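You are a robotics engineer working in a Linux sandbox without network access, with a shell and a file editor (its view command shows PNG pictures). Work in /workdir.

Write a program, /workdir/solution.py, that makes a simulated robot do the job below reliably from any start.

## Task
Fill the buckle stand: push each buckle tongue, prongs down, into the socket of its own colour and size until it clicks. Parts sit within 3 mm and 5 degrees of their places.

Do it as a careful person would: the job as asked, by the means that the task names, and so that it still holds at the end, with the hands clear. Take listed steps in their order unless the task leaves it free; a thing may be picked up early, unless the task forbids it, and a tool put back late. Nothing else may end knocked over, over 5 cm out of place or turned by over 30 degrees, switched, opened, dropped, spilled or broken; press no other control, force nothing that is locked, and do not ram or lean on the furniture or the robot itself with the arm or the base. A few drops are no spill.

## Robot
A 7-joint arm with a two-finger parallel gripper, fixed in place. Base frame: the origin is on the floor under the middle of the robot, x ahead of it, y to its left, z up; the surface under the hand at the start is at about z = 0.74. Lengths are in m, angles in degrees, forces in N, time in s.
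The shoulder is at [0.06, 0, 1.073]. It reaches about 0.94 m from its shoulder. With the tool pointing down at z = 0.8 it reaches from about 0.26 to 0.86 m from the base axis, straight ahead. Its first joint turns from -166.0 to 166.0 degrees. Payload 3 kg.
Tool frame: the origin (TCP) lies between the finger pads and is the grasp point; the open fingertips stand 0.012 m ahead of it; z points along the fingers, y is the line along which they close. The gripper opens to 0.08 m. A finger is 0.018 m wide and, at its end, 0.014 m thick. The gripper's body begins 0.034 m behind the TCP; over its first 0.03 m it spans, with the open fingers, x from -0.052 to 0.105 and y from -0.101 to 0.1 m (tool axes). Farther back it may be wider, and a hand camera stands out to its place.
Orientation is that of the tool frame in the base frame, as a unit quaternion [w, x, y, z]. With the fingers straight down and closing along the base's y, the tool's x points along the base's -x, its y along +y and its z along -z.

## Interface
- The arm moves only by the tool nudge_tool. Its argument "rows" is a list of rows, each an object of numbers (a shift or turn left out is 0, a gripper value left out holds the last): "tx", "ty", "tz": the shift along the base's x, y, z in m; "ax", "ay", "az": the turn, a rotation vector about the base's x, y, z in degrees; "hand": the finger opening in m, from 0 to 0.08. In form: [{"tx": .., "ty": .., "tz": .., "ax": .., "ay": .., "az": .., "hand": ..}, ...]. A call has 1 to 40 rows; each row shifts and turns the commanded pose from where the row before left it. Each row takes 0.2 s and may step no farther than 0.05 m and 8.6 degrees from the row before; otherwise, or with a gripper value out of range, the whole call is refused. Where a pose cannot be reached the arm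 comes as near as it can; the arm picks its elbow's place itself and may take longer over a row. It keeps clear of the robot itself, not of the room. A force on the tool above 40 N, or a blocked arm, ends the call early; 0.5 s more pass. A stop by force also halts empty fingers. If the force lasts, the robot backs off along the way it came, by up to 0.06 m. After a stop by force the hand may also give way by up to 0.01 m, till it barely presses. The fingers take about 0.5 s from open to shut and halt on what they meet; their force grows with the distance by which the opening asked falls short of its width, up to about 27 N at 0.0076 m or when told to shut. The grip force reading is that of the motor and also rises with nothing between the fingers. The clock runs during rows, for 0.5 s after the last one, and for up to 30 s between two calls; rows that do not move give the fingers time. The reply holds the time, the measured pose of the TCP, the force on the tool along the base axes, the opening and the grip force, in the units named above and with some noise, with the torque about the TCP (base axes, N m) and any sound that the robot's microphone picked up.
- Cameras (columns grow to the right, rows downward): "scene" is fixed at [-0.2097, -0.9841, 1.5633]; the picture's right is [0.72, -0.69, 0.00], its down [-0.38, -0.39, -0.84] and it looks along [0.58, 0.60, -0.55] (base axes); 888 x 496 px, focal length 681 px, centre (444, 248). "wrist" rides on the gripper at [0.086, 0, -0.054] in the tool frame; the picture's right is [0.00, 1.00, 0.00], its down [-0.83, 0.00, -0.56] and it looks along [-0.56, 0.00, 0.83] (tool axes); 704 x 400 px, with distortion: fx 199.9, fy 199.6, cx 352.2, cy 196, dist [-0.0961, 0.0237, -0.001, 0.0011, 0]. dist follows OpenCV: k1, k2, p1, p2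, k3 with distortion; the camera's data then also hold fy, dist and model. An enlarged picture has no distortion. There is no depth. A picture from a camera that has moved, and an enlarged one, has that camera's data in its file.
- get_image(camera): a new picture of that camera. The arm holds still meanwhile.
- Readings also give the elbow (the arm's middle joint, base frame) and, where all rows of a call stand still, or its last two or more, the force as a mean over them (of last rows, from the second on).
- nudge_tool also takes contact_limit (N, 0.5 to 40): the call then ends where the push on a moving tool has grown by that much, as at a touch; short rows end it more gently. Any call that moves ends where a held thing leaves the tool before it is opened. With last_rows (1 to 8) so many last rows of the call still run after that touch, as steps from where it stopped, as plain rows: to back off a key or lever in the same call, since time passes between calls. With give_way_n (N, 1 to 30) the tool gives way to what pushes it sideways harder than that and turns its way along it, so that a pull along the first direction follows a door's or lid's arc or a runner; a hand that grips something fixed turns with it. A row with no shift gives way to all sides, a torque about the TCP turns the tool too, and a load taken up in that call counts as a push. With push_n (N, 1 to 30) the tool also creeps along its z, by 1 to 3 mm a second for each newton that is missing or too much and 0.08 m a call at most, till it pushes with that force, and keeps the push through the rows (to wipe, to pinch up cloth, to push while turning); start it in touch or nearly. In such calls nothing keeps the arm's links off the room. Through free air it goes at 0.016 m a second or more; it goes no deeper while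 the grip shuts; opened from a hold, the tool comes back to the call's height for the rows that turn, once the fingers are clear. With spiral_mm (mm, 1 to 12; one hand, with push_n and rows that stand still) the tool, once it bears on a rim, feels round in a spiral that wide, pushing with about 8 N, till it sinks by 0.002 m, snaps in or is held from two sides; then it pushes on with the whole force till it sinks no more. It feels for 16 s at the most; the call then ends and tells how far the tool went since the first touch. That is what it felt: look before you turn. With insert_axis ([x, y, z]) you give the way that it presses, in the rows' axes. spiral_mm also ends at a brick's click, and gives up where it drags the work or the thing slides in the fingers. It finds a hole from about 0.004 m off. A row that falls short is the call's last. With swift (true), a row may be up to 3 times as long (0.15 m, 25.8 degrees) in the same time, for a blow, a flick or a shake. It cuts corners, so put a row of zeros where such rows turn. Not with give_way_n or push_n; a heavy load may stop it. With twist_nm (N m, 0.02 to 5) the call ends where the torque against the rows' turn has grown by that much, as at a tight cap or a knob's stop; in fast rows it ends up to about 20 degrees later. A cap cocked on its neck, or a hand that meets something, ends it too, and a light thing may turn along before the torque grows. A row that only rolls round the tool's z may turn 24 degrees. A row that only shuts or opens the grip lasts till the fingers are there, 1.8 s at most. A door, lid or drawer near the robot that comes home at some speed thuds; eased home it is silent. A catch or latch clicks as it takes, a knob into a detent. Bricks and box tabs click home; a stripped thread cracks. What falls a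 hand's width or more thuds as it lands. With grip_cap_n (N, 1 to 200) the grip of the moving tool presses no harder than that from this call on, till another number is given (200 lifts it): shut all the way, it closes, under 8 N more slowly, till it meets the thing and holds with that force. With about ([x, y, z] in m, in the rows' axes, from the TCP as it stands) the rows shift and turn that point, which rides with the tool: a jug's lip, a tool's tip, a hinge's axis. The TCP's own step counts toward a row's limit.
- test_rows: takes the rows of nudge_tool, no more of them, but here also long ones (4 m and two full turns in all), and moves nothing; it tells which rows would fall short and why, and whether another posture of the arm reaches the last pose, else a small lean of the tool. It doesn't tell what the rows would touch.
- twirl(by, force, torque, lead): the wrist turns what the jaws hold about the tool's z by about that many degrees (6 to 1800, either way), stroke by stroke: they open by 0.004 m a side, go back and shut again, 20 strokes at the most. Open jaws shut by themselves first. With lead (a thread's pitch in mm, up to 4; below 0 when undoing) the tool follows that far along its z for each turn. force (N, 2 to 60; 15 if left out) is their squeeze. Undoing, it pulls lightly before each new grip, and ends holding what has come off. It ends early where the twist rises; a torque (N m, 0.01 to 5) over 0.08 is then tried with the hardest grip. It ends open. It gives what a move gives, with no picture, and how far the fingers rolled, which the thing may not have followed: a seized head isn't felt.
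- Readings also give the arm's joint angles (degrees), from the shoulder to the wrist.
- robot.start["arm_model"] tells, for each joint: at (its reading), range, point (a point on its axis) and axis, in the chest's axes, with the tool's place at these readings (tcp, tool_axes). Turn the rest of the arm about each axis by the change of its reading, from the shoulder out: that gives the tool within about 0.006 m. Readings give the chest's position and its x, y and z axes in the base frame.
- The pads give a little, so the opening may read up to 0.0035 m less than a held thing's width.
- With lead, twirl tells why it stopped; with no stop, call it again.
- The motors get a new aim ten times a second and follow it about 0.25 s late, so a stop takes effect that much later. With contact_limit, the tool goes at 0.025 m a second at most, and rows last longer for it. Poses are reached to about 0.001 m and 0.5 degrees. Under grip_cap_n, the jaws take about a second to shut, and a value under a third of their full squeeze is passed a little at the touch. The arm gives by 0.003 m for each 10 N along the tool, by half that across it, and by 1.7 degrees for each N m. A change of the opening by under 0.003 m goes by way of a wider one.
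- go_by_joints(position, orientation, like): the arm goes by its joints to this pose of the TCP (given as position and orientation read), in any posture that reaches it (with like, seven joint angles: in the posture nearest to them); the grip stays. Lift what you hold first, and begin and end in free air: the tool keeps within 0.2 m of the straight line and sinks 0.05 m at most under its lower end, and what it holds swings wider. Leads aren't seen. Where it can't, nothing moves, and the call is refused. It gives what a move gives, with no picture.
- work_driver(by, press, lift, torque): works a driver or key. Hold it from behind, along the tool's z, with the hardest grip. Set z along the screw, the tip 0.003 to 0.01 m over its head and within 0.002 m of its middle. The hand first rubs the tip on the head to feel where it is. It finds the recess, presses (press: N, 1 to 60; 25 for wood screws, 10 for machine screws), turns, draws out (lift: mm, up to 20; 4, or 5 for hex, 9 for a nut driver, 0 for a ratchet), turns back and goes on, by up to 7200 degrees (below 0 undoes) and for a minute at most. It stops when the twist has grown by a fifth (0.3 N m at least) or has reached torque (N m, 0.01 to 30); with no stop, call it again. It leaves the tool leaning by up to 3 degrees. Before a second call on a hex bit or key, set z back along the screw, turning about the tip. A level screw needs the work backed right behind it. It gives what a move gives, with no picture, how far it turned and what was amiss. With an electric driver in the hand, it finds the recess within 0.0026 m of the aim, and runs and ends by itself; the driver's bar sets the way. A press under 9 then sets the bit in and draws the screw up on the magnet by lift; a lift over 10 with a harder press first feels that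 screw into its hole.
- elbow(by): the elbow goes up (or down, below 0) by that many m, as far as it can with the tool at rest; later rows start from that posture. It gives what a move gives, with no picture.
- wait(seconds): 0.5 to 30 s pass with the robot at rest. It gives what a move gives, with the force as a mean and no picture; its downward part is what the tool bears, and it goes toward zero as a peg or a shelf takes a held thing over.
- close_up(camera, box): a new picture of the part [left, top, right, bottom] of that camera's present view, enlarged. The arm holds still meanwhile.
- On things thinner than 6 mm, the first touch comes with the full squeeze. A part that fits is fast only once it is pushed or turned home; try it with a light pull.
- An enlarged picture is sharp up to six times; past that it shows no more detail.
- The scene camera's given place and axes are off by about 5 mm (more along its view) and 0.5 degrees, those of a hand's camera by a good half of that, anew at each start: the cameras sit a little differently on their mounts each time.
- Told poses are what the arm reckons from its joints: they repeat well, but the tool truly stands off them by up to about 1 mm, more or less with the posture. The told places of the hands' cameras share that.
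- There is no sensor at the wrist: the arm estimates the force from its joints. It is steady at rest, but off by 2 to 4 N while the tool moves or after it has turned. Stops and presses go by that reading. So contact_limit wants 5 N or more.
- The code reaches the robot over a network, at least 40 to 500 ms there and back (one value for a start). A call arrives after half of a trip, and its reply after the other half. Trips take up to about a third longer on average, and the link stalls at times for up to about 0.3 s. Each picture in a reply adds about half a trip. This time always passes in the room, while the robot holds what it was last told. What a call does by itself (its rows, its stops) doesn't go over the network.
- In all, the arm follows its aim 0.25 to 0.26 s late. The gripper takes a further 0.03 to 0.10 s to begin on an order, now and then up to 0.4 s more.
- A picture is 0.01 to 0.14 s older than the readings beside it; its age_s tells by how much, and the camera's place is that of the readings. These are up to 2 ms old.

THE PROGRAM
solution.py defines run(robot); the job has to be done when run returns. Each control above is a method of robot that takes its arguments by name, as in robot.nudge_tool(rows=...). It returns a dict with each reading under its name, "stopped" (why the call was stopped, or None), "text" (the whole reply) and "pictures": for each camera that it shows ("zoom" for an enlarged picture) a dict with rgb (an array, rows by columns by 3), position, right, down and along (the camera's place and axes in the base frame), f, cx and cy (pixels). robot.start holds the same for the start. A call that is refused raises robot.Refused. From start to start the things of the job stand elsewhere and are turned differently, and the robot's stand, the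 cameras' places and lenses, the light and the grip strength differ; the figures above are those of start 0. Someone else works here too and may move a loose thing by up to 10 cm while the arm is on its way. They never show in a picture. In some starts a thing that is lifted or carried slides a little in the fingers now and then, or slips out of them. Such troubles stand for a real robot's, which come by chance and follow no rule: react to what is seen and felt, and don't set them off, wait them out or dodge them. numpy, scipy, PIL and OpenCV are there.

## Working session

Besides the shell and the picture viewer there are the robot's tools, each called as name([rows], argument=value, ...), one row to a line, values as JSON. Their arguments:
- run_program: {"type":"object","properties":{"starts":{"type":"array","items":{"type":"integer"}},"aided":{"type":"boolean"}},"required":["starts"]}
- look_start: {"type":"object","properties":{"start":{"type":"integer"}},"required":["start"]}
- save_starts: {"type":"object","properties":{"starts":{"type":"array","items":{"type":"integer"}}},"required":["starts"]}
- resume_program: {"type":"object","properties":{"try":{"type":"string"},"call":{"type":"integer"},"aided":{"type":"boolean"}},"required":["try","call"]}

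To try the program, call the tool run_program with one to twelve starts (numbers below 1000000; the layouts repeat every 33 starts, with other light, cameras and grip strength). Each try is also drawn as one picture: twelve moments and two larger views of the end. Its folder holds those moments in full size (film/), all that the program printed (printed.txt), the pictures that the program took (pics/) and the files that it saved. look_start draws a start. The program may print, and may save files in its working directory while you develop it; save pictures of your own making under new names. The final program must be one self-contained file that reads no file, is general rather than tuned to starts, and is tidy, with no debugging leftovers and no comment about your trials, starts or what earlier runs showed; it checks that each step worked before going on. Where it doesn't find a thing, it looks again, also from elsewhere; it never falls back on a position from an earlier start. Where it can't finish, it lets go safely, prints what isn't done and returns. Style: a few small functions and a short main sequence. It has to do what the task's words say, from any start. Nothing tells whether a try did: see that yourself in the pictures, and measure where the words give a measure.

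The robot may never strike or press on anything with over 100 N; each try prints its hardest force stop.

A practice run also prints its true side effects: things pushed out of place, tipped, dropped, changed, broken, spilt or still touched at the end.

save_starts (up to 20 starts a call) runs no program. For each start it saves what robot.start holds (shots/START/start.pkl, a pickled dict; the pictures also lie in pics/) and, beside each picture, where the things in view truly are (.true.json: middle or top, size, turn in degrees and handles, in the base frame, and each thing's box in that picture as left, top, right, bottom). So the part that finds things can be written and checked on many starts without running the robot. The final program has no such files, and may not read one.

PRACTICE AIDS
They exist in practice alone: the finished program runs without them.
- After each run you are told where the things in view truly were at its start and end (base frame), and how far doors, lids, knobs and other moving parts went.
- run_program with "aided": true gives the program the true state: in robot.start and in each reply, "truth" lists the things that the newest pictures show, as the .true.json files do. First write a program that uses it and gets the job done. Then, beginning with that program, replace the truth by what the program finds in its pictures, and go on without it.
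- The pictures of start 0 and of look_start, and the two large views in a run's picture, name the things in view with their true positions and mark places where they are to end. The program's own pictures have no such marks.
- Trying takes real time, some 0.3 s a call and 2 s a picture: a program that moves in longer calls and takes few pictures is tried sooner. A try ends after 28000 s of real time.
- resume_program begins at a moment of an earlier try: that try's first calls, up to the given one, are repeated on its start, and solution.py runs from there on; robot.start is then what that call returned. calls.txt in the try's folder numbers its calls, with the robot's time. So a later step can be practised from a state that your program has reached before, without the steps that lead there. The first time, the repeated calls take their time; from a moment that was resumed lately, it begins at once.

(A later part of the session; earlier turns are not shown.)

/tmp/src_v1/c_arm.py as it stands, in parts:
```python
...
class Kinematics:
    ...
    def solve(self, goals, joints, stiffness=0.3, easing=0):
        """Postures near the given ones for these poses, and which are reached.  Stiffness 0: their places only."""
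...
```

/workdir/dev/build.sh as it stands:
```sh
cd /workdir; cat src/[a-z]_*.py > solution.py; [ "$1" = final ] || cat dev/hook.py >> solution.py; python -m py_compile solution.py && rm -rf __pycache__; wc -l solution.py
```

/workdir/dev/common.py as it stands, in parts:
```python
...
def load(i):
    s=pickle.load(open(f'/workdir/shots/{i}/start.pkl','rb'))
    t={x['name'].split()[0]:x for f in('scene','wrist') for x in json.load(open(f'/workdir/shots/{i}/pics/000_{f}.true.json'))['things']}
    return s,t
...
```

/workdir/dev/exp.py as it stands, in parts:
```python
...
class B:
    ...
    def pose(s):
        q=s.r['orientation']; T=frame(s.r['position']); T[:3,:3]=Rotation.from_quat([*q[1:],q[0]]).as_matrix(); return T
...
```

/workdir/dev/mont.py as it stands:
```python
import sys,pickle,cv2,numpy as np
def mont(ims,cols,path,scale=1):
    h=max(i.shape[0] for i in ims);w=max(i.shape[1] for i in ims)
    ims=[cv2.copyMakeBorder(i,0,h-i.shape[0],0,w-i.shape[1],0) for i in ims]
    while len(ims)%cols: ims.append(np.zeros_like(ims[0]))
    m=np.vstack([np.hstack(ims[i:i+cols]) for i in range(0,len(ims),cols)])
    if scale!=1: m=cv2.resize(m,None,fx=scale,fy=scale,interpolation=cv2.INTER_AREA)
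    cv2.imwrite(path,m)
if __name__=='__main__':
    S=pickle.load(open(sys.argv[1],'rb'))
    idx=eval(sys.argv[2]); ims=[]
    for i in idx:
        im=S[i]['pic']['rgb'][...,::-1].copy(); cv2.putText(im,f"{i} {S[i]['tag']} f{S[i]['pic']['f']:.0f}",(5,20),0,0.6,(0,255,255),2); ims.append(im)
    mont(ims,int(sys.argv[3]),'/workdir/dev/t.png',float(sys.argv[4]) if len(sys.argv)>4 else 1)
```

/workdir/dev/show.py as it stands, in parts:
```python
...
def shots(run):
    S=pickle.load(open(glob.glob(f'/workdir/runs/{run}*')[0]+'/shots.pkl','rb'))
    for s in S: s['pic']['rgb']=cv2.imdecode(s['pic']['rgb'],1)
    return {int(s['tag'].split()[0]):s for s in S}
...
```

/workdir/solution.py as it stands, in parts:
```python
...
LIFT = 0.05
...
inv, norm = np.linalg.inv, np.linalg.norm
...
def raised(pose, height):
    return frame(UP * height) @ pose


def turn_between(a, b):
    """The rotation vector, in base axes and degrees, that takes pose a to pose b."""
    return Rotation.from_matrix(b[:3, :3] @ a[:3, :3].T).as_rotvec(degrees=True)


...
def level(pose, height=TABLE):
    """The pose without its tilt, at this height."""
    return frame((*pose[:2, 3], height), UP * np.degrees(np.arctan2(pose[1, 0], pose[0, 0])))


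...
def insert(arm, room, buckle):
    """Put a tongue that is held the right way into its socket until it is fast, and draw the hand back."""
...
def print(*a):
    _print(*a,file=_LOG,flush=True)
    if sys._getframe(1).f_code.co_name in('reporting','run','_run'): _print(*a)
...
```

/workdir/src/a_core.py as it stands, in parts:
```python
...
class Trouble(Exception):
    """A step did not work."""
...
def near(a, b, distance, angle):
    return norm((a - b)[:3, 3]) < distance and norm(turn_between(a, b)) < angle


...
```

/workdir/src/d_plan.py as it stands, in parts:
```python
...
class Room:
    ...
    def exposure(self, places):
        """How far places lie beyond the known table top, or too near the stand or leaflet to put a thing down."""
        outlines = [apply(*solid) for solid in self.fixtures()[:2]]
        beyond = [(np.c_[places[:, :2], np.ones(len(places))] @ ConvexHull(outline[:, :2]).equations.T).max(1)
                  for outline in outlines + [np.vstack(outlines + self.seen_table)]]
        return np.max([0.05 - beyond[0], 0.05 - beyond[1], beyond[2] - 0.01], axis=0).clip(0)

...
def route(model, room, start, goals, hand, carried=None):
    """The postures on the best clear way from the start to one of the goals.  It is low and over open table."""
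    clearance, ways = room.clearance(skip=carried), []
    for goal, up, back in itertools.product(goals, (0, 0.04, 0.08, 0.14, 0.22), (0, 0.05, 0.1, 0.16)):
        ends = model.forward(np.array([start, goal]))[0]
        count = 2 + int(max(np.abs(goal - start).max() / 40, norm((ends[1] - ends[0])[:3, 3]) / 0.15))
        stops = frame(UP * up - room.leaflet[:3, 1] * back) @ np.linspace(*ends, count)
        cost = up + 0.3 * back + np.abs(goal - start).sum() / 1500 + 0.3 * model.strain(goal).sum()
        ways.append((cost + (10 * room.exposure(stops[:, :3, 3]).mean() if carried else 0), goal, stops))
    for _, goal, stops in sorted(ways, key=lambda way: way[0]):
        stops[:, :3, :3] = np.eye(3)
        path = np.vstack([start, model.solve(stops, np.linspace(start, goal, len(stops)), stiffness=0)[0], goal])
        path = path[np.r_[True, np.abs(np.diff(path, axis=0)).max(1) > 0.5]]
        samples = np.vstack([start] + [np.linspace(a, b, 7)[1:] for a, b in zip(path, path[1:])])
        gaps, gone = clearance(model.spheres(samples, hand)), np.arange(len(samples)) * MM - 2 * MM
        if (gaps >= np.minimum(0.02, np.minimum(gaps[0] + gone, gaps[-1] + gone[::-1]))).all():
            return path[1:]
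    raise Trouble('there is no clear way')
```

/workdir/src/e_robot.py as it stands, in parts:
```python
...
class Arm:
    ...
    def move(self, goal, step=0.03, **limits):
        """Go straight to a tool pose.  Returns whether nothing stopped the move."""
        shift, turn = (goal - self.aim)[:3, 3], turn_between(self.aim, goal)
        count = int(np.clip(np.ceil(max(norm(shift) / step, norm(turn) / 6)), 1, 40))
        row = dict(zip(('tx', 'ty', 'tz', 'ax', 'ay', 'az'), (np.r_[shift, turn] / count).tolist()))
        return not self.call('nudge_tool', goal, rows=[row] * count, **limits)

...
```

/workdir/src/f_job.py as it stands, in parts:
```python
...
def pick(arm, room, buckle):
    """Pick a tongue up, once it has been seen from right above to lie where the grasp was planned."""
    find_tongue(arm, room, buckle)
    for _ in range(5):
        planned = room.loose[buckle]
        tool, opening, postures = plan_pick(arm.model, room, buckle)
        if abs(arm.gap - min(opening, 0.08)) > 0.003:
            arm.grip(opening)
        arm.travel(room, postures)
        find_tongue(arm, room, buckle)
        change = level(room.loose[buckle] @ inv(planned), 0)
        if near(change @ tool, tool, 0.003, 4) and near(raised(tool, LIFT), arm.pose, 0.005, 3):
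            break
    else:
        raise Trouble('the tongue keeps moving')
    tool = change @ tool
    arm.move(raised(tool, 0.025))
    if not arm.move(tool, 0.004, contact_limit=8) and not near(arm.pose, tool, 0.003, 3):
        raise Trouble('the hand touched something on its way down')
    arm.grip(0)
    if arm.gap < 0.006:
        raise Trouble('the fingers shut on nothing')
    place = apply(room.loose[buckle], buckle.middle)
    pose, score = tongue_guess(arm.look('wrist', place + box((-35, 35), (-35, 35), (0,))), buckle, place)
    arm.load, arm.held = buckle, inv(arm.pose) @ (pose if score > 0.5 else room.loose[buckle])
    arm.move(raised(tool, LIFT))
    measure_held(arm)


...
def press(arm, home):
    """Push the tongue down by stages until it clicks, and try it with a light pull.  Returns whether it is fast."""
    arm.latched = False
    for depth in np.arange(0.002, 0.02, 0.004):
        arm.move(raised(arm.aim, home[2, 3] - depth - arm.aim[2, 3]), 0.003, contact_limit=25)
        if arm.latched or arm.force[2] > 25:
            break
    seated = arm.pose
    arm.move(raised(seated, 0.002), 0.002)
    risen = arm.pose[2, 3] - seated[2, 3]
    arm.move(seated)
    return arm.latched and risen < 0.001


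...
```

```bash
cd /workdir; for s in 17 21 38 41 42 47; do echo == $s; grep -B4 -A1 "heard: pop" runs/019_start$s/log.txt | sed 's/q\[[^]]*\]//; s/p\[[^]]*\]//' | cut -c1-230; done; echo; grep -h "press/move" runs/019_start11/log.txt runs/019_start12/log.txt| sed 's/q\[[^]]*\]//; s/p\[[^]]*\]//' | cut -c1-200
```

```text
== 17
197 t298 insert/enter/move 1x{tx-0.0002, ty0.0002, tz-0.0032, ay-0.3318, az-0.7224}  e[ 0.5 -0.3 0.2] F[1.6 4.2 2.7] g0.0451   TIP [0.5 0.6 3.2] sh 36.0 Fy 1.0 
198 t300 insert/enter/move 8x{tz-0.0019}{contact_limit7}  e[-0.2 0.2 0.2] F[-2.7 1.1 -1.4] g0.0451   TIP [ -0.   -0.2 -11.8] sh 21.0 Fy -2.8 
199 t303 insert/press/move 8x{tz-0.0029}{contact_limit25}  e[-0.2 0.1 3.3] F[-0.3 0.4 7.4] g0.0451   TIP [ -0.1  -0.1 -31.5] sh 1.3 Fy -0.4 ['heard: snap']
200 t304 insert/press/move 3x{tx-0.0001, tz0.0018, ay-0.0631, az0.0585}  e[ 0. 0. -2.] F[ 2.1 -0.6 -4.6] g0.0451   TIP [ -0.1  -0.2 -31.5] sh 1.3 Fy 2.2 
201 t305 insert/press/move 1x{tz-0.002}  e[ 0.2 -0.2 1. ] F[1.9 0.6 2.2] g0.0451   TIP [  0.    0.1 -30.5] sh 2.3 Fy 1.8 ['heard: pop']
202 t308 insert/move 9x{tz0.0046}  e[-0.4 0.3 -0.3] F[ 1.6 -0.5 0.5] g0.0451   TIP [-0.1 -0.4  9.7] sh 42.5 Fy 1.7 
== 21
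46 t61 insert/enter/move 1x{tx0.0005, ty-0.0001, tz-0.0034, ay0.0838, az-0.1961}  e[-0.1 -0.2 -0.5] F[ 3.3 -1. 0.5] g0.027   TIP [0.  0.  2.5] sh 26.9 Fy 3.3 
47 t63 insert/enter/move 8x{tz-0.0019}{contact_limit7}  e[ 0.1 0.1 -0.2] F[-1.8 0.8 1.7] g0.027   TIP [ -0.3   0.2 -12.2] sh 12.2 Fy -1.8 
48 t65 insert/press/move 5x{tz-0.0029}{contact_limit25}  e[ 0. -0.3 1.9] F[0.4 0.6 2.9] g0.027   TIP [  0.1   0.5 -24.4] sh 0.0 Fy 0.4 ['heard: snap']
49 t66 insert/press/move 2x{ty-0.0001, tz0.002, ax0.0662, ay-0.3107, az0.123}  e[ 0. 0. -2.] F[-0.9 1.4 -7.3] g0.027   TIP [  0.1   0.5 -24.4] sh 0.0 Fy -0.9 
50 t68 insert/press/move 1x{tz-0.002}  e[ 0. -0.4 0.9] F[-0.4 -0.3 0.2] g0.027   TIP [  0.5   0.5 -23.5] sh 0.9 Fy -0.4 ['heard: pop']
51 t70 insert/move 7x{ty-0.0001, tz0.0049}  e[-0.2 0.1 -0.6] F[-1.6 2.3 -2.2] g0.027   TIP [0.4 0.3 9.5] sh 33.9 Fy -1.6 
--
161 t224 insert/enter/move 1x{tx0.0003, tz-0.0032, ay0.1919, az0.0917}  e[-0.5 0.1 -0.2] F[-1.1 -0.8 -3. ] g0.0391   TIP [-0.2 -0.3  2.8] sh 32.8 Fy -1.1 
162 t227 insert/enter/move 8x{tz-0.0019}{contact_limit7}  e[ 0. -0.2 -0.1] F[ 0.7 -0.3 -2.5] g0.0391   TIP [  0.1   0.2 -12.1] sh 17.9 Fy 0.7 
163 t229 insert/press/move 7x{tz-0.0029}{contact_limit25}  e[-0.5 -0.4 2.2] F[-2.8 1.4 8.4] g0.0391   TIP [  0.3   0.4 -29.7] sh 0.3 Fy -2.8 ['heard: snap']
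164 t230 insert/press/move 3x{tx-0.0002, ty-0.0001, tz0.0014, ax0.0577, ay-0.3099}  e[ 0. 0. -2.] F[ 0.7 0.1 -0.7] g0.0391   TIP [  0.2   0.4 -29.7] sh 0.3 Fy 0.7 
165 t231 insert/press/move 1x{tz-0.002}  e[ 0.3 -0.2 0.7] F[0.3 0.5 5.4] g0.0391   TIP [  0.5   0.7 -29. ] sh 1.0 Fy 0.3 ['heard: pop']
166 t234 insert/move 8x{tz0.005}  e[-0.4 0.5 -0.5] F[ 0.6 1.4 -0.1] g0.0391   TIP [0.1 0.3 9.6] sh 39.6 Fy 0.6 
== 38
48 t51 insert/enter/move 1x{tx-0.0004, tz-0.0031, ax0.1241, ay-0.1033, az0.1043}  e[ 0.4 -0. -0. ] F[3.1 5.3 2.7] g0.027   TIP [0.6 0.2 2.9] sh 27.3 Fy 5.9 
49 t54 insert/enter/move 8x{tz-0.0019}{contact_limit7}  e[ 0.3 -0.1 -0. ] F[ 0.5 -0.8 0.5] g0.027   TIP [  0.5   0.1 -12. ] sh 12.4 Fy -0.2 
50 t55 insert/press/move 5x{tz-0.0029}{contact_limit25}  e[ 0.9 -0.1 2.1] F[1.2 0.6 3.9] g0.027   TIP [  0.9   0.7 -24.3] sh 0.1 Fy 1.3 ['heard: snap']
51 t56 insert/press/move 3x{tx0.0003, tz0.0014, ay-0.0794, az-0.112}  e[ 0.1 0. -1.9] F[-0.5 -0.2 -5.4] g0.027   TIP [  0.9   0.4 -24.3] sh 0.1 Fy -0.5 
52 t57 insert/press/move 1x{tz-0.002}  e[0.2 0.6 1. ] F[-1.5 0.4 1.8] g0.0267   TIP [  0.6   1.1 -23.3] sh 1.1 Fy -0.8 ['heard: pop']
53 t59 insert/move 7x{ty0.0001, tz0.0049}  e[-0.6 0.3 0.5] F[-0.7 0.4 -0.1] g0.0267   TIP [-0.   0.9 10.5] sh 34.9 Fy -0.2 
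--
   95 wrist insert/align/measur fit stand 0.84 moved [ 0.   0.  -0.1] [ 0.  0. -0.]
96 t102 insert/enter/move 1x{tx0.0001, ty0.0001, tz-0.0032, ay0.056, az0.236}  e[-0.2 -0. 0.7] F[-0.9 -3.8 -4.8] g0.0325   TIP [ 0.  -0.2  3.7] sh 30.4 Fy -3.2 
97 t104 insert/enter/move 8x{tz-0.0019}{contact_limit7}  e[ 0.3 0.4 -0.1] F[2.3 0.4 1.8] g0.0325   TIP [  0.1   0.6 -12.1] sh 14.7 Fy 2.0 
98 t106 insert/press/move 6x{tz-0.0028}{contact_limit25}  e[ 0.8 -0.1 1.8] F[2.6 0.9 2.7] g0.0325   TIP [  0.7   0.8 -26.9] sh -0.1 Fy 2.5 ['heard: snap']
99 t107 insert/press/move 2x{tx0.0004, ty-0.0001, tz0.0019, ax0.1061, ay-0.0887}  e[-0.2 0. -0.5] F[-0.2 0. -0.5] g0.0325   TIP [  0.6   0.3 -25.4] sh 1.3 Fy -0.1 ['heard: pop']
100 t108 insert/press/move 1x{tz-0.002}  e[-0.1 0.2 0.8] F[0.6 0.2 1.7] g0.0325   TIP [  0.5   0.7 -26.1] sh 0.7 Fy 0.6 
--
289 t298 insert/enter/move 1x{tx0.0003, ty-0.0001, tz-0.0031, ax-0.0833, ay0.094, az0.0821}  e[-0.3 0.4 -0. ] F[-1.5 -3.3 -3.2] g0.0394   TIP [-0.4  0.3  3. ] sh 33.0 Fy -3.3 
290 t300 insert/enter/move 8x{tz-0.0019}{contact_limit7}  e[-0. -0.1 -0.5] F[-0.1 -0.3 0.6] g0.0394   TIP [  0.1   0.2 -12.5] sh 17.5 Fy -0.3 
291 t302 insert/press/move 7x{tz-0.0029}{contact_limit25}  e[ 0.8 -0.1 2.1] F[4.3 0.3 4.4] g0.0394   TIP [  0.6   0.7 -29.9] sh 0.1 Fy 3.4 ['heard: snap']
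292 t303 insert/press/move 3x{tx0.0003, tz0.0014, ax0.0528, az-0.0716}  e[ 0. 0.1 -2. ] F[ 1.4 -0.7 -5.5] g0.0394   TIP [  0.5   0.6 -29.9] sh 0.1 Fy 0.6 
293 t304 insert/press/move 1x{tz-0.002}  e[0.1 0.1 1.2] F[ 1.4 -0.1 2.6] g0.0394   TIP [  0.7   0.9 -28.7] sh 1.3 Fy 1.0 ['heard: pop']
294 t306 insert/move 8x{tz0.005}  e[-0.2 0.1 -0.1] F[ 1.5 2.1 -1.2] g0.0394   TIP [0.6 0.7 9.9] sh 39.9 Fy 2.5 
== 41
   48 wrist insert/align/measur fit stand 0.89 moved [ 0.1  0.2 -0.2] [ 0.   0.  -0.1]
49 t57 insert/enter/move 1x{tx0.0004, ty0.0003, tz-0.0032, ax0.168, ay-0.1018, az0.2119}  e[0.4 0.1 0.2] F[4.3 0.7 3.6] g0.0269   TIP [0.3 0.2 3.1] sh 27.5 Fy 3.3 
50 t59 insert/enter/move 8x{tz-0.0019}{contact_limit7}  e[-0.1 0.4 -0.3] F[-0.6 -0.1 -2.1] g0.0269   TIP [ -0.3   0.1 -12.4] sh 12.0 Fy -0.5 
51 t61 insert/press/move 5x{tz-0.0029}{contact_limit25}  e[-0.1 -0.1 3. ] F[0. 0.5 8.1] g0.0269   TIP [ -0.1   0.1 -23.4] sh 1.0 Fy 0.4 ['heard: snap']
52 t62 insert/press/move 3x{tz0.0017, ax0.1016}  e[0.2 0. 0.2] F[ 0.5 -0.3 0.2] g0.0269   TIP [ -0.    0.2 -21.2] sh 3.2 Fy 0.1 ['heard: pop']
53 t63 insert/press/move 1x{tz-0.002}  e[0. 0.1 0.9] F[-0.2 -0.2 4. ] g0.0269   TIP [ -0.2   0.2 -22.5] sh 1.9 Fy -0.3 
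== 42
91 t120 insert/enter/move 1x{tx0.0003, ty-0.0004, tz-0.0029, ax0.3606, ay-0.9791}  e[-0.2 -0.4 0.2] F[-0.5 2.3 -1.5] g0.0319   TIP [ 0.2 -0.6  3.2] sh 29.9 Fy 1.5 
92 t123 insert/enter/move 8x{tz-0.0019}{contact_limit7}  e[-0.3 0.2 -0.1] F[-2. 1.3 -0.6] g0.0319   TIP [ -0.2  -0.2 -12.1] sh 14.6 Fy -0.2 
93 t125 insert/press/move 6x{tz-0.0028}{contact_limit25}  e[-0.4 0.8 2.7] F[-2.4 -1.6 9.2] g0.0319   TIP [ -0.8   0.2 -26. ] sh 0.7 Fy -2.7 ['heard: snap']
94 t126 insert/press/move 3x{tx-0.0001, ty0.0003, tz0.0016, ax-0.0609, az0.0602}  e[ 0. 0.1 -1.9] F[ 0.7 -0.2 -2.4] g0.0319   TIP [ -1.    0.2 -26. ] sh 0.8 Fy 0.3 
95 t127 insert/press/move 1x{tz-0.002}  e[ 0.4 -0.2 1.1] F[-0.8 -1.7 4. ] g0.0319   TIP [ -0.3   0.4 -24.9] sh 1.8 Fy -1.8 ['heard: pop']
96 t129 insert/move 8x{tz0.0045}  e[-0.4 0.3 -0.3] F[ 1.3 -0.8 0.5] g0.0319   TIP [-0.7  0.4  9.7] sh 36.4 Fy 0.2 
== 47
   88 wrist insert/align/measur fit stand 0.82 moved [-0.4 -0.5 -0.6] [ 0.   0.  -0.2]
89 t100 insert/enter/move 1x{tx-0.0002, ty0.0004, tz-0.0036, ax0.0692, ay0.0925, az-0.5866}  e[0.3 0.2 0.5] F[ 0.7 -3.9 0.7] g0.0325   TIP [-0.2  0.5  3.5] sh 30.3 Fy 0.9 
90 t103 insert/enter/move 8x{tz-0.0019}{contact_limit7}  e[ 0.1 0.1 -0.2] F[-0.3 1.9 -0.1] g0.0325   TIP [ -0.1   0.2 -12.2] sh 14.5 Fy -0.4 
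91 t104 insert/press/move 6x{tz-0.0028}{contact_limit25}  e[-0.9 -0. 3.1] F[-2.2 0.4 9.1] g0.0325   TIP [  0.1  -0.4 -25.5] sh 1.2 Fy -2.2 ['heard: snap']
92 t106 insert/press/move 3x{tx-0.0003, tz0.0017, ay-0.229}  e[0.1 0.1 0.1] F[ 0.5 -0.1 -0.5] g0.0325   TIP [ -0.   -0.3 -23.4] sh 3.3 Fy 0.5 ['heard: pop']
93 t106 insert/press/move 1x{tz-0.002}  e[ 0.2 -0.1 0.9] F[ 1. -0.3 2.8] g0.0325   TIP [  0.2   0.  -24.6] sh 2.2 Fy 1.0 

50 t73 insert/press/move 5x{tz-0.0029}{contact_limit25}  e[-0.4 0.2 3.4] F[-1.2 -3.4 4.9] g0.027   TIP [ -0.3   0.1 -23. ] sh 1.4 Fy -2.9 ['heard: snap']
51 t74 insert/press/move 3x{tx-0.0001, ty0.0001, tz0.0018, ay-0.0965}  e[ 0. -0.1 -2. ] F[ 0.2 -2.8 -6. ] g0.027   TIP [ -0.2  -0.  -23. ] sh 1.4 Fy -1.4 
52 t76 insert/press/move 1x{tz-0.002}  e[ 0. -0.1 0. ] F[-1.1 -1.3 -2.4] g0.027   TIP [ -0.1   0.1 -23. ] sh 1.4 Fy -1.6 
83 t121 insert/press/move 6x{tz-0.0028}{contact_limit25}  e[-0.2 0.2 2.9] F[-1.6 -2.2 6.8] g0.0324   TIP [ -0.3   0.1 -25.8] sh 1.0 Fy -2.6 ['heard: snap']
84 t122 insert/press/move 3x{tx-0.0001, ty0.0001, tz0.0016, ax0.0588, ay-0.057, az-0.0652}  e[ 0. -0.1 -2.1] F[-0.3 -2. -3.4] g0.0324   TIP [ -0.4   0.3 -25.8] sh 0.9 Fy -1.4 
85 t123 insert/press/move 1x{tz-0.002}  e[ 0. -0.1 -0.1] F[-0.4 -1.7 -2.2] g0.0324   TIP [ -0.5   0.3 -25.8] sh 0.9 Fy -1.3 
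147 t215 insert/press/move 7x{tz-0.0029}{contact_limit25}  e[-0.2 0.1 2.9] F[-2.5 0.7 9.4] g0.0392   TIP [ -0.4   0.3 -29. ] sh 1.0 Fy -1.7 ['heard: snap']
148 t216 insert/press/move 3x{tx-0.0001, tz0.0016, ax0.1209, ay-0.0888, az0.0787}  e[ 0. 0. -2.] F[-1.5 0.1 -0.8] g0.0392   TIP [ -0.4   0.1 -29.1] sh 0.9 Fy -1.2 
149 t217 insert/press/move 1x{tz-0.002}  e[0. 0. 0.] F[-1.9 0.3 0.9] g0.0392   TIP [ -0.4   0.3 -29. ] sh 1.0 Fy -1.4 
211 t314 insert/press/move 8x{tz-0.0029}{contact_limit25}  e[-0.5 -0. 3.2] F[-3.7 -0.4 10.1] g0.0454   TIP [ -0.3  -0.  -31.5] sh 1.3 Fy -3.3 ['heard: snap']
212 t316 insert/press/move 3x{tx-0.0002, tz0.0017, ax0.1011, ay-0.0869}  e[ 0. 0. -2.] F[-0.3 1.2 -1.2] g0.0454   TIP [ -0.3  -0.  -31.5] sh 1.3 Fy 0.4 
213 t317 insert/press/move 1x{tz-0.002}  e[-0.1 0. 0. ] F[-0.1 0.6 3.4] g0.0454   TIP [ -0.4  -0.1 -31.5] sh 1.3 Fy 0.3 
251 t378 insert/press/move 10x{tz-0.0028}{contact_limit25}  e[-0.1 -0.1 3.1] F[-0.7 -1.7 8.6] g0.0572   TIP [ -0.1   0.2 -37.2] sh 1.2 Fy -1.5 ['heard: snap']
252 t379 insert/press/move 3x{tz0.0017, ax0.1143, ay-0.0709}  e[ 0. 0. -2.] F[ 0. -1.4 -6. ] g0.0572   TIP [ -0.2   0.1 -37.2] sh 1.2 Fy -0.8 
253 t380 insert/press/move 1x{tz-0.002}  e[0. 0. 0.] F[-1.6 -1.6 -2.8] g0.0572   TIP [ -0.2   0.1 -37.2] sh 1.2 Fy -2.2 
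52 t66 insert/press/move 5x{tz-0.0029}{contact_limit25}  e[-1.1 -0.4 2.6] F[-5.4 0. 4.3] g0.0275   TIP [  0.6  -0.9 -23.8] sh 0.6 Fy -3.8 ['heard: snap']
53 t67 insert/press/move 3x{tx-0.0004, ty-0.0001, tz0.0015, ax0.0566, az0.0752}  e[ 0. 0. -1.9] F[ 0.1 1.2 -6.7] g0.0275   TIP [  0.6  -0.9 -23.7] sh 0.7 Fy 0.9 
54 t68 insert/press/move 1x{tz-0.002}  e[-0.1 0. 0.1] F[-1.5 0.6 -3. ] g0.0275   TIP [  0.7  -0.8 -23.6] sh 0.8 Fy -0.6 
91 t114 insert/press/move 6x{tz-0.0028}{contact_limit25}  e[-1.3 -0.4 2.7] F[-3.6 -1.4 6.3] g0.0323   TIP [  0.5  -0.7 -26. ] sh 0.8 Fy -3.5 ['heard: snap']
92 t115 insert/press/move 3x{tx-0.0004, ty-0.0001, tz0.0016, ax0.1019, ay-0.1548}  e[ 0. 0. -2.] F[-0.4 0.9 -6.7] g0.0323   TIP [  0.4  -0.6 -25.9] sh 0.8 Fy 0.4 
93 t116 insert/press/move 1x{tz-0.002}  e[0. 0. 0.] F[-2.3 -0.1 -3.6] g0.0323   TIP [  0.4  -0.6 -25.9] sh 0.8 Fy -1.7 
130 t165 insert/press/move 7x{tz-0.0029}{contact_limit25}  e[-1.2 -0.6 3. ] F[-4. -2.9 6.4] g0.0391   TIP [  0.4  -0.7 -28.9] sh 1.1 Fy -4.9 ['heard: snap']
131 t166 insert/press/move 3x{tx-0.0004, ty-0.0002, tz0.0017, ax0.1143, ay-0.1349}  e[-0.1 0. -2. ] F[-0.5 -2.6 -8.1] g0.0391   TIP [  0.4  -0.9 -29. ] sh 1.0 Fy -2.2 
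132 t167 insert/press/move 1x{tz-0.002}  e[-0.1 0. 0. ] F[-1.4 -3.6 -3.5] g0.0391   TIP [  0.4  -0.7 -28.9] sh 1.1 Fy -3.6 
202 t259 insert/press/move 8x{tz-0.0029}{contact_limit25}  e[-1. -0.4 2.5] F[ 0.2 -3.1 7.8] g0.0456   TIP [  0.2  -0.6 -32.3] sh 0.5 Fy -2.1 ['heard: snap']
203 t260 insert/press/move 3x{tx-0.0003, ty-0.0001, tz0.0015, ay-0.1484, az-0.0834}  e[ 0. 0. -2.] F[ 0.4 -1.1 -3.9] g0.0456   TIP [  0.3  -0.6 -32.2] sh 0.6 Fy -0.5 
204 t261 insert/press/move 1x{tz-0.002}  e[0. 0. 0.] F[ 0.9 -1.2 1.5] g0.0456   TIP [  0.3  -0.6 -32.2] sh 0.6 Fy -0.2 
241 t311 insert/press/move 10x{tz-0.0028}{contact_limit25}  e[-0.9 0.1 2.7] F[-4.4 -2.8 6. ] g0.0575   TIP [  0.7  -0.5 -37.7] sh 0.7 Fy -5.1 ['heard: snap']
242 t312 insert/press/move 3x{tx-0.0003, tz0.0016, az-0.0513}  e[ 0. 0. -2.] F[-1.3 -1.7 -8.3] g0.0575   TIP [  0.6  -0.5 -37.7] sh 0.7 Fy -2.1 
243 t313 insert/press/move 1x{tz-0.002}  e[0. 0. 0.] F[-1. -1.7 -4.6] g0.0575   TIP [  0.7  -0.5 -37.7] sh 0.7 Fy -1.9 
```

```bash
cd /workdir; grep -n -B28 -m1 "keeps moving" runs/019_start38/log.txt | cut -c1-230
```

```text
111-104 t111 insert/align/move 1x{tx-0.0009, tz-0.0042, ax0.1587, ay0.2542, az-0.0976} p[0.516 0.498 0.86 ] e[-0.2 -0.5 -0.3] F[-0.1 1.3 -0.9] g0.0325 q[ 93 47 -42 106 129 10 -96]  TIP [ 0.2 -0.3  5.7] sh 32.4 Fy 0.8 
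112-   105 wrist insert/align/measur fit green 0.90 moved [ 0. -0.  0.] [0.  0.  0.2]
113-   held [ 9.7  0.8 19.3] lean 45.2 x [ 0.004  1.    -0.017] tries 1 best 0.90
114-   106 wrist insert/align/measur fit stand 0.84 moved [ 0.1 -0.1 -0.2] [ 0.  -0.   0.1]
115-107 t112 insert/enter/move 1x{tx-0.0001, ty-0.0002, tz-0.0032, az-0.1563} p[0.5161 0.4978 0.857 ] e[ 0.1 -0.5 -0.1] F[-0.4 1. -0.7] g0.0325 q[ 93 48 -42 106 130 11 -96]  TIP [ 0.3 -0.1  2.9] sh 29.6 Fy 0.4 
116-108 t114 insert/enter/move 8x{tz-0.0019}{contact_limit7} p[0.5165 0.4985 0.8417] e[ 0.5 0.2 -0.4] F[ 0.8 -1.1 -0.6] g0.0325 q[ 94 50 -43 105 132 12 -97]  TIP [ -0.    0.7 -12.4] sh 14.3 Fy -0.2 
117-109 t116 insert/press/move 6x{tz-0.0028}{contact_limit25} p[0.5167 0.4982 0.8274] e[ 0.7 -0.1 2. ] F[ 1.3 -1.1 5.1] g0.0325 q[ 94 53 -44 104 135 13 -98]  TIP [  0.5   0.7 -26.7] sh 0.0 Fy 0.2 ['heard: snap']
118-110 t118 insert/press/move 3x{tx0.0002, tz0.0013, ax0.0788, ay-0.0589, az0.0545} p[0.5167 0.4982 0.8275] e[ 0. 0. -1.9] F[ 0.9 -1.1 -3.6] g0.0325 q[ 94 53 -43 104 134 13 -97]  TIP [  0.2   0.7 -26.6] sh 0.2 Fy -0.1 
119-111 t118 insert/press/move 1x{tz-0.002} p[0.5167 0.4982 0.8275] e[0. 0. 0.1] F[ 0.3 -1.2 -1.5] g0.0325 q[ 94 53 -43 104 134 13 -97]  TIP [  0.1   0.6 -26.6] sh 0.1 Fy -0.6 
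120-112 t119 insert/releas/grip 1x{hand0.041} p[0.5167 0.4983 0.8262] e[ 0. 0.1 -1.2] F[ 1. -1. -0.4] g0.0406 q[ 94 53 -43 104 135 13 -97]   
121-113 t120 insert/releas/move 2x{tx-0.0132, ty-0.0117, tz0.0177} p[0.4907 0.4742 0.8618] e[ 0.5 -0.5 -0.9] F[ 1. 1.8 -0.3] g0.0406 q[ 100 45 -47 113 136 13 -101]   
122-   115 wrist pick/find_t/spot_t guess black 0.14 at [0.5418 0.4378 0.7775] up [-0.  0. -1.] yaw 44.9 true [0.531, 0.299, 0.748] -73.0 90
123-   117 scene pick/find_t/spot_t guess red 0.91 at [0.6587 0.2172 0.7459] up [-0.  1. -0.] yaw -52.5 true [0.662, 0.215, 0.747] -53.0 90
124-118 t125 pick/grip 1x{hand0.0575} p[0.4909 0.4745 0.8618] e[ 0.7 -0.2 -0.9] F[ 0.6 1.7 -0.1] g0.0574 q[ 99 45 -47 113 135 13 -101]   
125-119 t127 pick/travel/swing [ 85 38 -39 116 135 14 -66] p[0.5283 0.4073 0.8486] e[0.3 0.3 0.3] F[-0.9 -1. -1.6] g0.0574 q[ 85 38 -39 116 135 13 -65]   
126-120 t128 pick/travel/swing [ 69 35 -31 118 135 16 -30] p[0.5658 0.3392 0.8341] e[ 0.2 0.1 -0.2] F[-3. -3.4 -2.4] g0.0574 q[ 68 34 -30 118 134 16 -31]   
127-121 t130 pick/travel/swing [ 52 33 -23 118 134 19 5] p[0.6029 0.271 0.8201] e[-0.3 -0.2 -0.2] F[-3.3 -3.4 -3.8] g0.0574 q[ 50 33 -20 118 134 18 3]   
128-122 t132 pick/travel/swing [ 35 34 -15 117 133 22 40] p[0.6404 0.2034 0.8062] e[-0.4 0. -0.1] F[-3. -4.4 -5.6] g0.0574 q[ 35 34 -14 117 133 22 40]   
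129-   123 wrist pick/find_t/spot_t stand unseen
130-   124 wrist pick/find_t/spot_t guess red 0.83 at [0.6621 0.2148 0.7488] up [ 0.  1. -0.] yaw -52.6 true [0.662, 0.215, 0.747] -53.0 90
131-   125 wrist pick/find_t/spot_t stand unseen
132-   126 wrist pick/find_t/spot_t guess red 0.81 at [0.6621 0.2148 0.7488] up [ 0.  1. -0.] yaw -52.6 true [0.662, 0.215, 0.747] -53.0 90
133-   127 wrist pick/find_t/spot_t stand unseen
134-   128 wrist pick/find_t/spot_t guess red 0.83 at [0.6621 0.2148 0.7489] up [ 0.  1. -0.] yaw -52.6 true [0.662, 0.215, 0.747] -53.0 90
135-   129 wrist pick/find_t/spot_t stand unseen
136-   130 wrist pick/find_t/spot_t guess red 0.81 at [0.6622 0.2148 0.7489] up [-0.  1. -0.] yaw -52.6 true [0.662, 0.215, 0.747] -53.0 90
137-   131 wrist pick/find_t/spot_t stand unseen
138-   132 wrist pick/find_t/spot_t guess red 0.84 at [0.6621 0.2148 0.7489] up [-0.  1. -0.] yaw -52.6 true [0.662, 0.215, 0.747] -53.0 90
139:red tongue: the tongue keeps moving
```

```bash
cd /workdir; cat dev/common.py | head -40; cat > /tmp/c38.py <<'E'
import pickle,sys
sys.path.insert(0,'/workdir')
src=open('/workdir/solution.py').read().split('# ======== development hook')[0]
exec(src)
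np.set_printoptions(precision=4,suppress=True,linewidth=200)
S=pickle.load(open('/workdir/runs/019_start38/shots.pkl','rb'))
prev=None
for s in S:
    n=int(s['tag'].split()[0])
    if 116<n<133 and s['fits']:
        P=s['fits'][-1][1]
        if prev is not None:
            ch=level(P@inv(prev),0)
            tool=raised(s['T'],-LIFT)
            print(n,'bug shift',((ch@tool-tool)[:3,3]*1e3).round(1),'real',((P-prev)[:3,3]*1e3).round(1),turn_between(prev,P).round(2))
        prev=P
E
python /tmp/c38.py
```

```text
import sys,pickle,json,time,glob,os
sys.path.insert(0,'/workdir/dev')
for _f in sorted(glob.glob('/workdir/src/[a-z]_*.py')): exec(compile(open(_f).read(),_f,'exec'))
from mont import mont
np.set_printoptions(precision=3,suppress=True,linewidth=200)
def load(i):
    s=pickle.load(open(f'/workdir/shots/{i}/start.pkl','rb'))
    t={x['name'].split()[0]:x for f in('scene','wrist') for x in json.load(open(f'/workdir/shots/{i}/pics/000_{f}.true.json'))['things']}
    return s,t
def true_stand(t): return frame([*t['buckle']['centre'][:2],TABLE],[0,0,t['buckle']['yaw']])
def true_tongue(b,t):
    a=np.radians(t['yaw']+90);u=np.array([np.cos(a),np.sin(a),0]); T=frame(np.array(t['centre'])-u*(b.prong-b.body)/2); T[2,3]=TABLE+b.thick/2
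    T[:3,:3]=np.c_[np.cross(UP,-u),UP,-u]; return T
124 bug shift [ 4.9 -3.7  0. ] real [ 3.4 -2.3  2.8] [-0.11 -0.12 -0.18]
126 bug shift [-0.1 -0.   0. ] real [-0.  -0.   0.1] [ 0.    0.01 -0.  ]
128 bug shift [-0.1 -0.2  0. ] real [ 0.  -0.   0.1] [-0.01  0.01  0.03]
130 bug shift [-0.3  0.   0. ] real [ 0.  0. -0.] [-0.    0.02 -0.03]
132 bug shift [0.5 0.5 0. ] real [-0.1 -0.   0. ] [ 0.04 -0.04  0.01]
```

```bash
cd /workdir; python - <<'E'
import re
def sub(f,a,b):
    s=open(f).read(); assert s.count(a)==1,(f,a,s.count(a)); open(f,'w').write(s.replace(a,b))
sub('src/d_plan.py','''        ways.append((cost + (10 * room.exposure(stops[:, :3, 3]).mean() if carried else 0), goal, stops))
    for _, goal, stops in sorted(ways, key=lambda way: way[0]):
        stops[:, :3, :3] = np.eye(3)
        path = np.vstack([start, model.solve(stops, np.linspace(start, goal, len(stops)), stiffness=0)[0], goal])
        path = path[np.r_[True, np.abs(np.diff(path, axis=0)).max(1) > 0.5]]
''','''        ways.append((cost + (10 * room.exposure(stops[:, :3, 3]).mean() if carried else 0), goal, stops, up + back))
    for _, goal, stops, detour in sorted(ways, key=lambda way: way[0]):
        stops[:, :3, :3] = np.eye(3)
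        between = model.solve(stops, np.linspace(start, goal, len(stops)), stiffness=0)[0]
        path = np.vstack([start, between if detour else between[1:-1], goal])
''')
sub('src/f_job.py','''        change = level(room.loose[buckle] @ inv(planned), 0)
        if near(change @ tool, tool, 0.003, 4) and near(raised(tool, LIFT), arm.pose, 0.005, 3):
            break
    else:
        raise Trouble('the tongue keeps moving')
    tool = change @ tool
''','''        height, tool = tool[2, 3], room.loose[buckle] @ inv(planned) @ tool
        tool[2, 3] = height
        if near(raised(tool, LIFT), arm.pose, 0.004, 4):
            break
    else:
        raise Trouble('the tongue keeps moving')
''')
sub('src/f_job.py','''    arm.move(raised(seated, 0.002), 0.002)
    risen = arm.pose[2, 3] - seated[2, 3]
    arm.move(seated)
    return arm.latched and risen < 0.001
''','''    arm.move(raised(seated, 0.001), 0.001)
    risen = arm.pose[2, 3] - seated[2, 3]
    arm.move(seated)
    return arm.latched and risen < 0.0005
''')
E
bash dev/build.sh; cat dev/margins.py
```

```text
1048 solution.py
import re,sys,glob,numpy as np
for f in sorted(glob.glob(f'/workdir/runs/{sys.argv[1]}_*/log.txt')):
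    out=[];h=None
    for l in open(f):
        m=re.search(r'held \[(.*?)\] lean ([-\d.]+)',l)
        if m: h=np.array(m[1].split(),float);lean=float(m[2])
        m=re.search(r'fit (orange|green|red|blue|black)',l)
        if m: c=m[1]
        if 'press/move' in l and 'x{tz-0.002}' not in l:
            a=np.radians(lean); sh=re.search(r'sh ([-\d.]+)',l)[1]
            out.append(f"{c[:3]} m{(h[0]-9)*np.cos(a)+(h[2]-12)*np.sin(a):.1f} l{lean:.0f} sh{sh}"+('' if 'snap' in l else ' NOSNAP'))
        if 'pop' in l: out[-1]+=' POP'
    print(f.split('/')[-2],' | '.join(out))
```

run_program(starts=[48,49,52,53,55,56,57,58,59,60,62,64])

```text
start 48: the program ran to its end; ended at 269 s after 219 calls; force stops 0; side effects: none; picture: runs/020_start48/film.png
truly, at the start (base frame, m): buckle stand middle [0.626, 0.197, 0.781], turned -51.0 degrees; orange buckle tongue middle [0.719, -0.032, 0.746], turned -47.0 degrees; green buckle tongue middle [0.259, 0.434, 0.746], turned -93.0 degrees; red buckle tongue middle [0.604, 0.032, 0.747], turned -97.0 degrees; blue buckle tongue middle [0.381, 0.518, 0.747], turned -37.0 degrees; black buckle tongue middle [0.417, 0.249, 0.748], turned -57.0 degrees; leaflet middle [0.724, 0.352, 0.873], turned -44.0 degrees
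truly, at the end (base frame, m): buckle stand middle [0.626, 0.197, 0.781], turned -51.0 degrees; orange buckle tongue middle [0.543, 0.3, 0.805], turned 129.0 degrees; green buckle tongue middle [0.576, 0.259, 0.807], turned 129.0 degrees; red buckle tongue middle [0.612, 0.214, 0.81], turned 129.0 degrees; blue buckle tongue middle [0.653, 0.163, 0.812], turned 129.0 degrees; black buckle tongue middle [0.7, 0.106, 0.817], turned 129.0 degrees; leaflet middle [0.724, 0.352, 0.873], turned -44.0 degrees
All five tongues are home.

start 49: the program ran to its end; ended at 303 s after 219 calls; force stops 0; side effects: none; picture: runs/020_start49/film.png
truly, at the start (base frame, m): buckle stand middle [0.686, 0.224, 0.781], turned -49.0 degrees; orange buckle tongue middle [0.804, -0.078, 0.746], turned -43.0 degrees; green buckle tongue middle [0.438, 0.355, 0.746], turned -59.0 degrees; red buckle tongue middle [0.9, -0.039, 0.747], turned -56.0 degrees; blue buckle tongue middle [0.466, 0.272, 0.747], turned -60.0 degrees; black buckle tongue middle [0.58, 0.088, 0.748], turned -86.0 degrees
truly, at the end (base frame, m): buckle stand middle [0.686, 0.224, 0.781], turned -49.0 degrees; orange buckle tongue middle [0.598, 0.324, 0.805], turned 132.0 degrees; green buckle tongue middle [0.633, 0.284, 0.807], turned 132.0 degrees; red buckle tongue middle [0.672, 0.24, 0.81], turned 131.0 degrees; blue buckle tongue middle [0.714, 0.192, 0.812], turned 131.0 degrees; black buckle tongue middle [0.763, 0.136, 0.817], turned 131.0 degrees; leaflet middle [0.814, 0.337, 0.873], turned -45.0 degrees
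All five tongues are home.

start 52: the program ran to its end; ended at 273 s after 221 calls; force stops 0; side effects: none; picture: runs/020_start52/film.png
truly, at the start (base frame, m): buckle stand middle [0.343, 0.634, 0.781], turned -10.0 degrees; orange buckle tongue middle [0.596, 0.465, 0.746], turned 38.0 degrees; green buckle tongue middle [0.107, 0.568, 0.746], turned -50.0 degrees; red buckle tongue middle [0.589, 0.616, 0.747], turned -4.0 degrees; blue buckle tongue middle [0.03, 0.617, 0.747], turned -17.0 degrees; black buckle tongue middle [0.228, 0.46, 0.748], turned -36.0 degrees
truly, at the end (base frame, m): buckle stand middle [0.343, 0.634, 0.781], turned -10.0 degrees; orange buckle tongue middle [0.212, 0.657, 0.805], turned 170.0 degrees; green buckle tongue middle [0.264, 0.648, 0.807], turned 170.0 degrees; red buckle tongue middle [0.321, 0.637, 0.81], turned 170.0 degrees; blue buckle tongue middle [0.385, 0.626, 0.812], turned 170.0 degrees; black buckle tongue middle [0.458, 0.613, 0.817], turned 170.0 degrees; leaflet middle [0.28, 0.829, 0.873], turned 0.0 degrees
All five tongues are home.

start 53: the program ran to its end; ended at 275 s after 199 calls; force stops 0; side effects: none; picture: runs/020_start53/film.png
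truly, at the start (base frame, m): buckle stand middle [0.562, 0.562, 0.781], turned -43.0 degrees; orange buckle tongue middle [0.668, 0.272, 0.746], turned 8.0 degrees; green buckle tongue middle [0.275, 0.574, 0.746], turned -70.0 degrees; red buckle tongue middle [0.812, 0.331, 0.747], turned -56.0 degrees; blue buckle tongue middle [0.362, 0.716, 0.747], turned -16.0 degrees; black buckle tongue middle [0.481, 0.423, 0.748], turned -17.0 degrees
truly, at the end (base frame, m): buckle stand middle [0.562, 0.562, 0.781], turned -43.0 degrees; orange buckle tongue middle [0.466, 0.654, 0.805], turned 137.0 degrees; green buckle tongue middle [0.504, 0.618, 0.807], turned 137.0 degrees; red buckle tongue middle [0.546, 0.578, 0.81], turned 137.0 degrees; blue buckle tongue middle [0.594, 0.533, 0.812], turned 137.0 degrees; black buckle tongue middle [0.647, 0.482, 0.817], turned 137.0 degrees; leaflet middle [0.671, 0.69, 0.873], turned -43.0 degrees
All five tongues are home.

start 55: the program ran to its end; ended at 272 s after 230 calls; force stops 0; side effects: none; picture: runs/020_start55/film.png
truly, at the start (base frame, m): buckle stand middle [0.397, -0.592, 0.781], turned -131.0 degrees; orange buckle tongue middle [0.084, -0.745, 0.746], turned -104.0 degrees; green buckle tongue middle [0.473, -0.353, 0.746], turned -158.0 degrees; red buckle tongue middle [0.193, -0.708, 0.747], turned -166.0 degrees; blue buckle tongue middle [0.672, -0.478, 0.747], turned -94.0 degrees; black buckle tongue middle [0.219, -0.578, 0.748], turned -128.0 degrees
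truly, at the end (base frame, m): buckle stand middle [0.397, -0.592, 0.781], turned -131.0 degrees; orange buckle tongue middle [0.485, -0.492, 0.805], turned 49.0 degrees; green buckle tongue middle [0.45, -0.531, 0.807], turned 48.0 degrees; red buckle tongue middle [0.412, -0.575, 0.81], turned 48.0 degrees; blue buckle tongue middle [0.369, -0.624, 0.812], turned 48.0 degrees; black buckle tongue middle [0.32, -0.679, 0.817], turned 49.0 degrees; leaflet middle [0.459, -0.787, 0.873], turned -135.0 degrees
All five tongues are home.

start 56: the program ran to its end; ended at 345 s after 220 calls; force stops 0; side effects: none; picture: runs/020_start56/film.png
truly, at the start (base frame, m): buckle stand middle [0.659, 0.217, 0.781], turned -51.0 degrees; orange buckle tongue middle [0.876, -0.039, 0.746], turned -32.0 degrees; green buckle tongue middle [0.463, 0.429, 0.746], turned -74.0 degrees; red buckle tongue middle [0.872, 0.044, 0.747], turned -60.0 degrees; blue buckle tongue middle [0.58, 0.467, 0.747], turned -35.0 degrees; black buckle tongue middle [0.664, 0.024, 0.748], turned -52.0 degrees
truly, at the end (base frame, m): buckle stand middle [0.659, 0.217, 0.781], turned -51.0 degrees; orange buckle tongue middle [0.576, 0.321, 0.805], turned 128.0 degrees; green buckle tongue middle [0.608, 0.28, 0.807], turned 128.0 degrees; red buckle tongue middle [0.645, 0.234, 0.81], turned 129.0 degrees; blue buckle tongue middle [0.686, 0.184, 0.812], turned 129.0 degrees; black buckle tongue middle [0.732, 0.126, 0.817], turned 129.0 degrees; leaflet middle [0.861, 0.303, 0.873], turned -44.0 degrees
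All five tongues are home.

start 57: the program ran to its end; ended at 371 s after 227 calls; force stops 0; side effects: none; picture: runs/020_start57/film.png
truly, at the start (base frame, m): buckle stand middle [0.56, 0.478, 0.781], turned -36.0 degrees; orange buckle tongue middle [0.818, 0.197, 0.746], turned -55.0 degrees; green buckle tongue middle [0.305, 0.559, 0.746], turned -79.0 degrees; red buckle tongue middle [0.695, 0.209, 0.747], turned -101.0 degrees; blue buckle tongue middle [0.396, 0.681, 0.747], turned -27.0 degrees; black buckle tongue middle [0.492, 0.33, 0.748], turned -17.0 degrees
truly, at the end (base frame, m): buckle stand middle [0.56, 0.478, 0.781], turned -36.0 degrees; orange buckle tongue middle [0.452, 0.556, 0.805], turned 144.0 degrees; green buckle tongue middle [0.494, 0.525, 0.807], turned 145.0 degrees; red buckle tongue middle [0.542, 0.491, 0.81], turned 144.0 degrees; blue buckle tongue middle [0.595, 0.453, 0.812], turned 144.0 degrees; black buckle tongue middle [0.655, 0.409, 0.817], turned 144.0 degrees; leaflet middle [0.744, 0.553, 0.873], turned -44.0 degrees
All five tongues are home.

start 58: the program ran to its end; ended at 258 s after 215 calls; force stops 0; side effects: none; picture: runs/020_start58/film.png
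truly, at the start (base frame, m): buckle stand middle [0.62, -0.154, 0.781], turned -88.0 degrees; orange buckle tongue middle [0.607, -0.374, 0.746], turned -79.0 degrees; green buckle tongue middle [0.551, 0.097, 0.746], turned -109.0 degrees; red buckle tongue middle [0.645, -0.467, 0.747], turned -144.0 degrees; blue buckle tongue middle [0.637, 0.158, 0.747], turned -96.0 degrees; black buckle tongue middle [0.498, -0.12, 0.748], turned -66.0 degrees
truly, at the end (base frame, m): buckle stand middle [0.62, -0.154, 0.781], turned -88.0 degrees; orange buckle tongue middle [0.616, -0.021, 0.805], turned 92.0 degrees; green buckle tongue middle [0.617, -0.074, 0.807], turned 92.0 degrees; red buckle tongue middle [0.619, -0.132, 0.81], turned 92.0 degrees; blue buckle tongue middle [0.621, -0.197, 0.812], turned 92.0 degrees; black buckle tongue middle [0.624, -0.271, 0.817], turned 92.0 degrees; leaflet middle [0.797, -0.162, 0.873], turned -86.0 degrees
All five tongues are home.

start 59: the program ran to its end; ended at 286 s after 242 calls; force stops 0; side effects: none; picture: runs/020_start59/film.png
truly, at the start (base frame, m): buckle stand middle [0.624, -0.181, 0.781], turned 103.0 degrees; orange buckle tongue middle [0.495, -0.564, 0.746], turned -97.0 degrees; green buckle tongue middle [0.571, 0.1, 0.746], turned -73.0 degrees; red buckle tongue middle [0.641, -0.429, 0.747], turned -124.0 degrees; blue buckle tongue middle [0.662, 0.096, 0.747], turned -80.0 degrees; black buckle tongue middle [0.476, -0.193, 0.748], turned -112.0 degrees
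truly, at the end (base frame, m): buckle stand middle [0.624, -0.181, 0.781], turned 103.0 degrees; orange buckle tongue middle [0.654, -0.31, 0.805], turned 103.0 degrees; green buckle tongue middle [0.642, -0.259, 0.807], turned 102.0 degrees; red buckle tongue middle [0.629, -0.202, 0.81], turned 103.0 degrees; blue buckle tongue middle [0.614, -0.139, 0.812], turned 103.0 degrees; black buckle tongue middle [0.597, -0.067, 0.817], turned 103.0 degrees; leaflet middle [0.829, -0.23, 0.873], turned -90.0 degrees
All five tongues are home.

start 60: the program ran to its end; ended at 349 s after 239 calls; force stops 0; side effects: none; picture: runs/020_start60/film.png
truly, at the start (base frame, m): buckle stand middle [0.768, -0.23, 0.781], turned 80.0 degrees; orange buckle tongue middle [0.687, -0.54, 0.746], turned -42.0 degrees; green buckle tongue middle [0.746, 0.024, 0.746], turned -74.0 degrees; red buckle tongue middle [0.666, -0.453, 0.747], turned -129.0 degrees; blue buckle tongue middle [0.851, 0.008, 0.747], turned -48.0 degrees; black buckle tongue middle [0.618, -0.258, 0.748], turned -81.0 degrees
truly, at the end (base frame, m): buckle stand middle [0.768, -0.23, 0.781], turned 80.0 degrees; orange buckle tongue middle [0.745, -0.361, 0.805], turned 80.0 degrees; green buckle tongue middle [0.754, -0.309, 0.807], turned 80.0 degrees; red buckle tongue middle [0.764, -0.252, 0.81], turned 80.0 degrees; blue buckle tongue middle [0.775, -0.188, 0.812], turned 80.0 degrees; black buckle tongue middle [0.788, -0.115, 0.817], turned 80.0 degrees; leaflet middle [0.965, -0.27, 0.873], turned -90.0 degrees
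All five tongues are home.

start 62: the program ran to its end; ended at 331 s after 219 calls; force stops 0; side effects: none; picture: runs/020_start62/film.png
truly, at the start (base frame, m): buckle stand middle [0.222, -0.599, 0.781], turned -124.0 degrees; orange buckle tongue middle [-0.136, -0.715, 0.746], turned -90.0 degrees; green buckle tongue middle [0.356, -0.433, 0.746], turned -151.0 degrees; red buckle tongue middle [-0.004, -0.819, 0.747], turned -139.0 degrees; blue buckle tongue middle [0.502, -0.431, 0.747], turned -110.0 degrees; black buckle tongue middle [0.109, -0.519, 0.748], turned -157.0 degrees
truly, at the end (base frame, m): buckle stand middle [0.222, -0.599, 0.781], turned -124.0 degrees; orange buckle tongue middle [0.297, -0.489, 0.805], turned 56.0 degrees; green buckle tongue middle [0.267, -0.532, 0.807], turned 56.0 degrees; red buckle tongue middle [0.235, -0.581, 0.81], turned 56.0 degrees; blue buckle tongue middle [0.198, -0.634, 0.812], turned 56.0 degrees; black buckle tongue middle [0.157, -0.696, 0.817], turned 56.0 degrees; leaflet middle [0.341, -0.748, 0.873], turned -135.0 degrees
All five tongues are home.

start 64: the program ran to its end; ended at 283 s after 209 calls; force stops 0; side effects: none; picture: runs/020_start64/film.png
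truly, at the start (base frame, m): buckle stand middle [0.689, -0.325, 0.781], turned 99.0 degrees; orange buckle tongue middle [0.577, -0.608, 0.746], turned -97.0 degrees; green buckle tongue middle [0.633, -0.084, 0.746], turned -91.0 degrees; red buckle tongue middle [0.654, -0.63, 0.747], turned -89.0 degrees; blue buckle tongue middle [0.735, 0.029, 0.747], turned -106.0 degrees; black buckle tongue middle [0.573, -0.233, 0.748], turned -85.0 degrees
truly, at the end (base frame, m): buckle stand middle [0.689, -0.325, 0.781], turned 98.0 degrees; orange buckle tongue middle [0.709, -0.457, 0.805], turned 99.0 degrees; green buckle tongue middle [0.701, -0.405, 0.807], turned 98.0 degrees; red buckle tongue middle [0.692, -0.347, 0.81], turned 98.0 degrees; blue buckle tongue middle [0.683, -0.283, 0.812], turned 98.0 degrees; black buckle tongue middle [0.672, -0.21, 0.817], turned 98.0 degrees; leaflet middle [0.879, -0.28, 0.873], turned -90.0 degrees
All five tongues are home.
```

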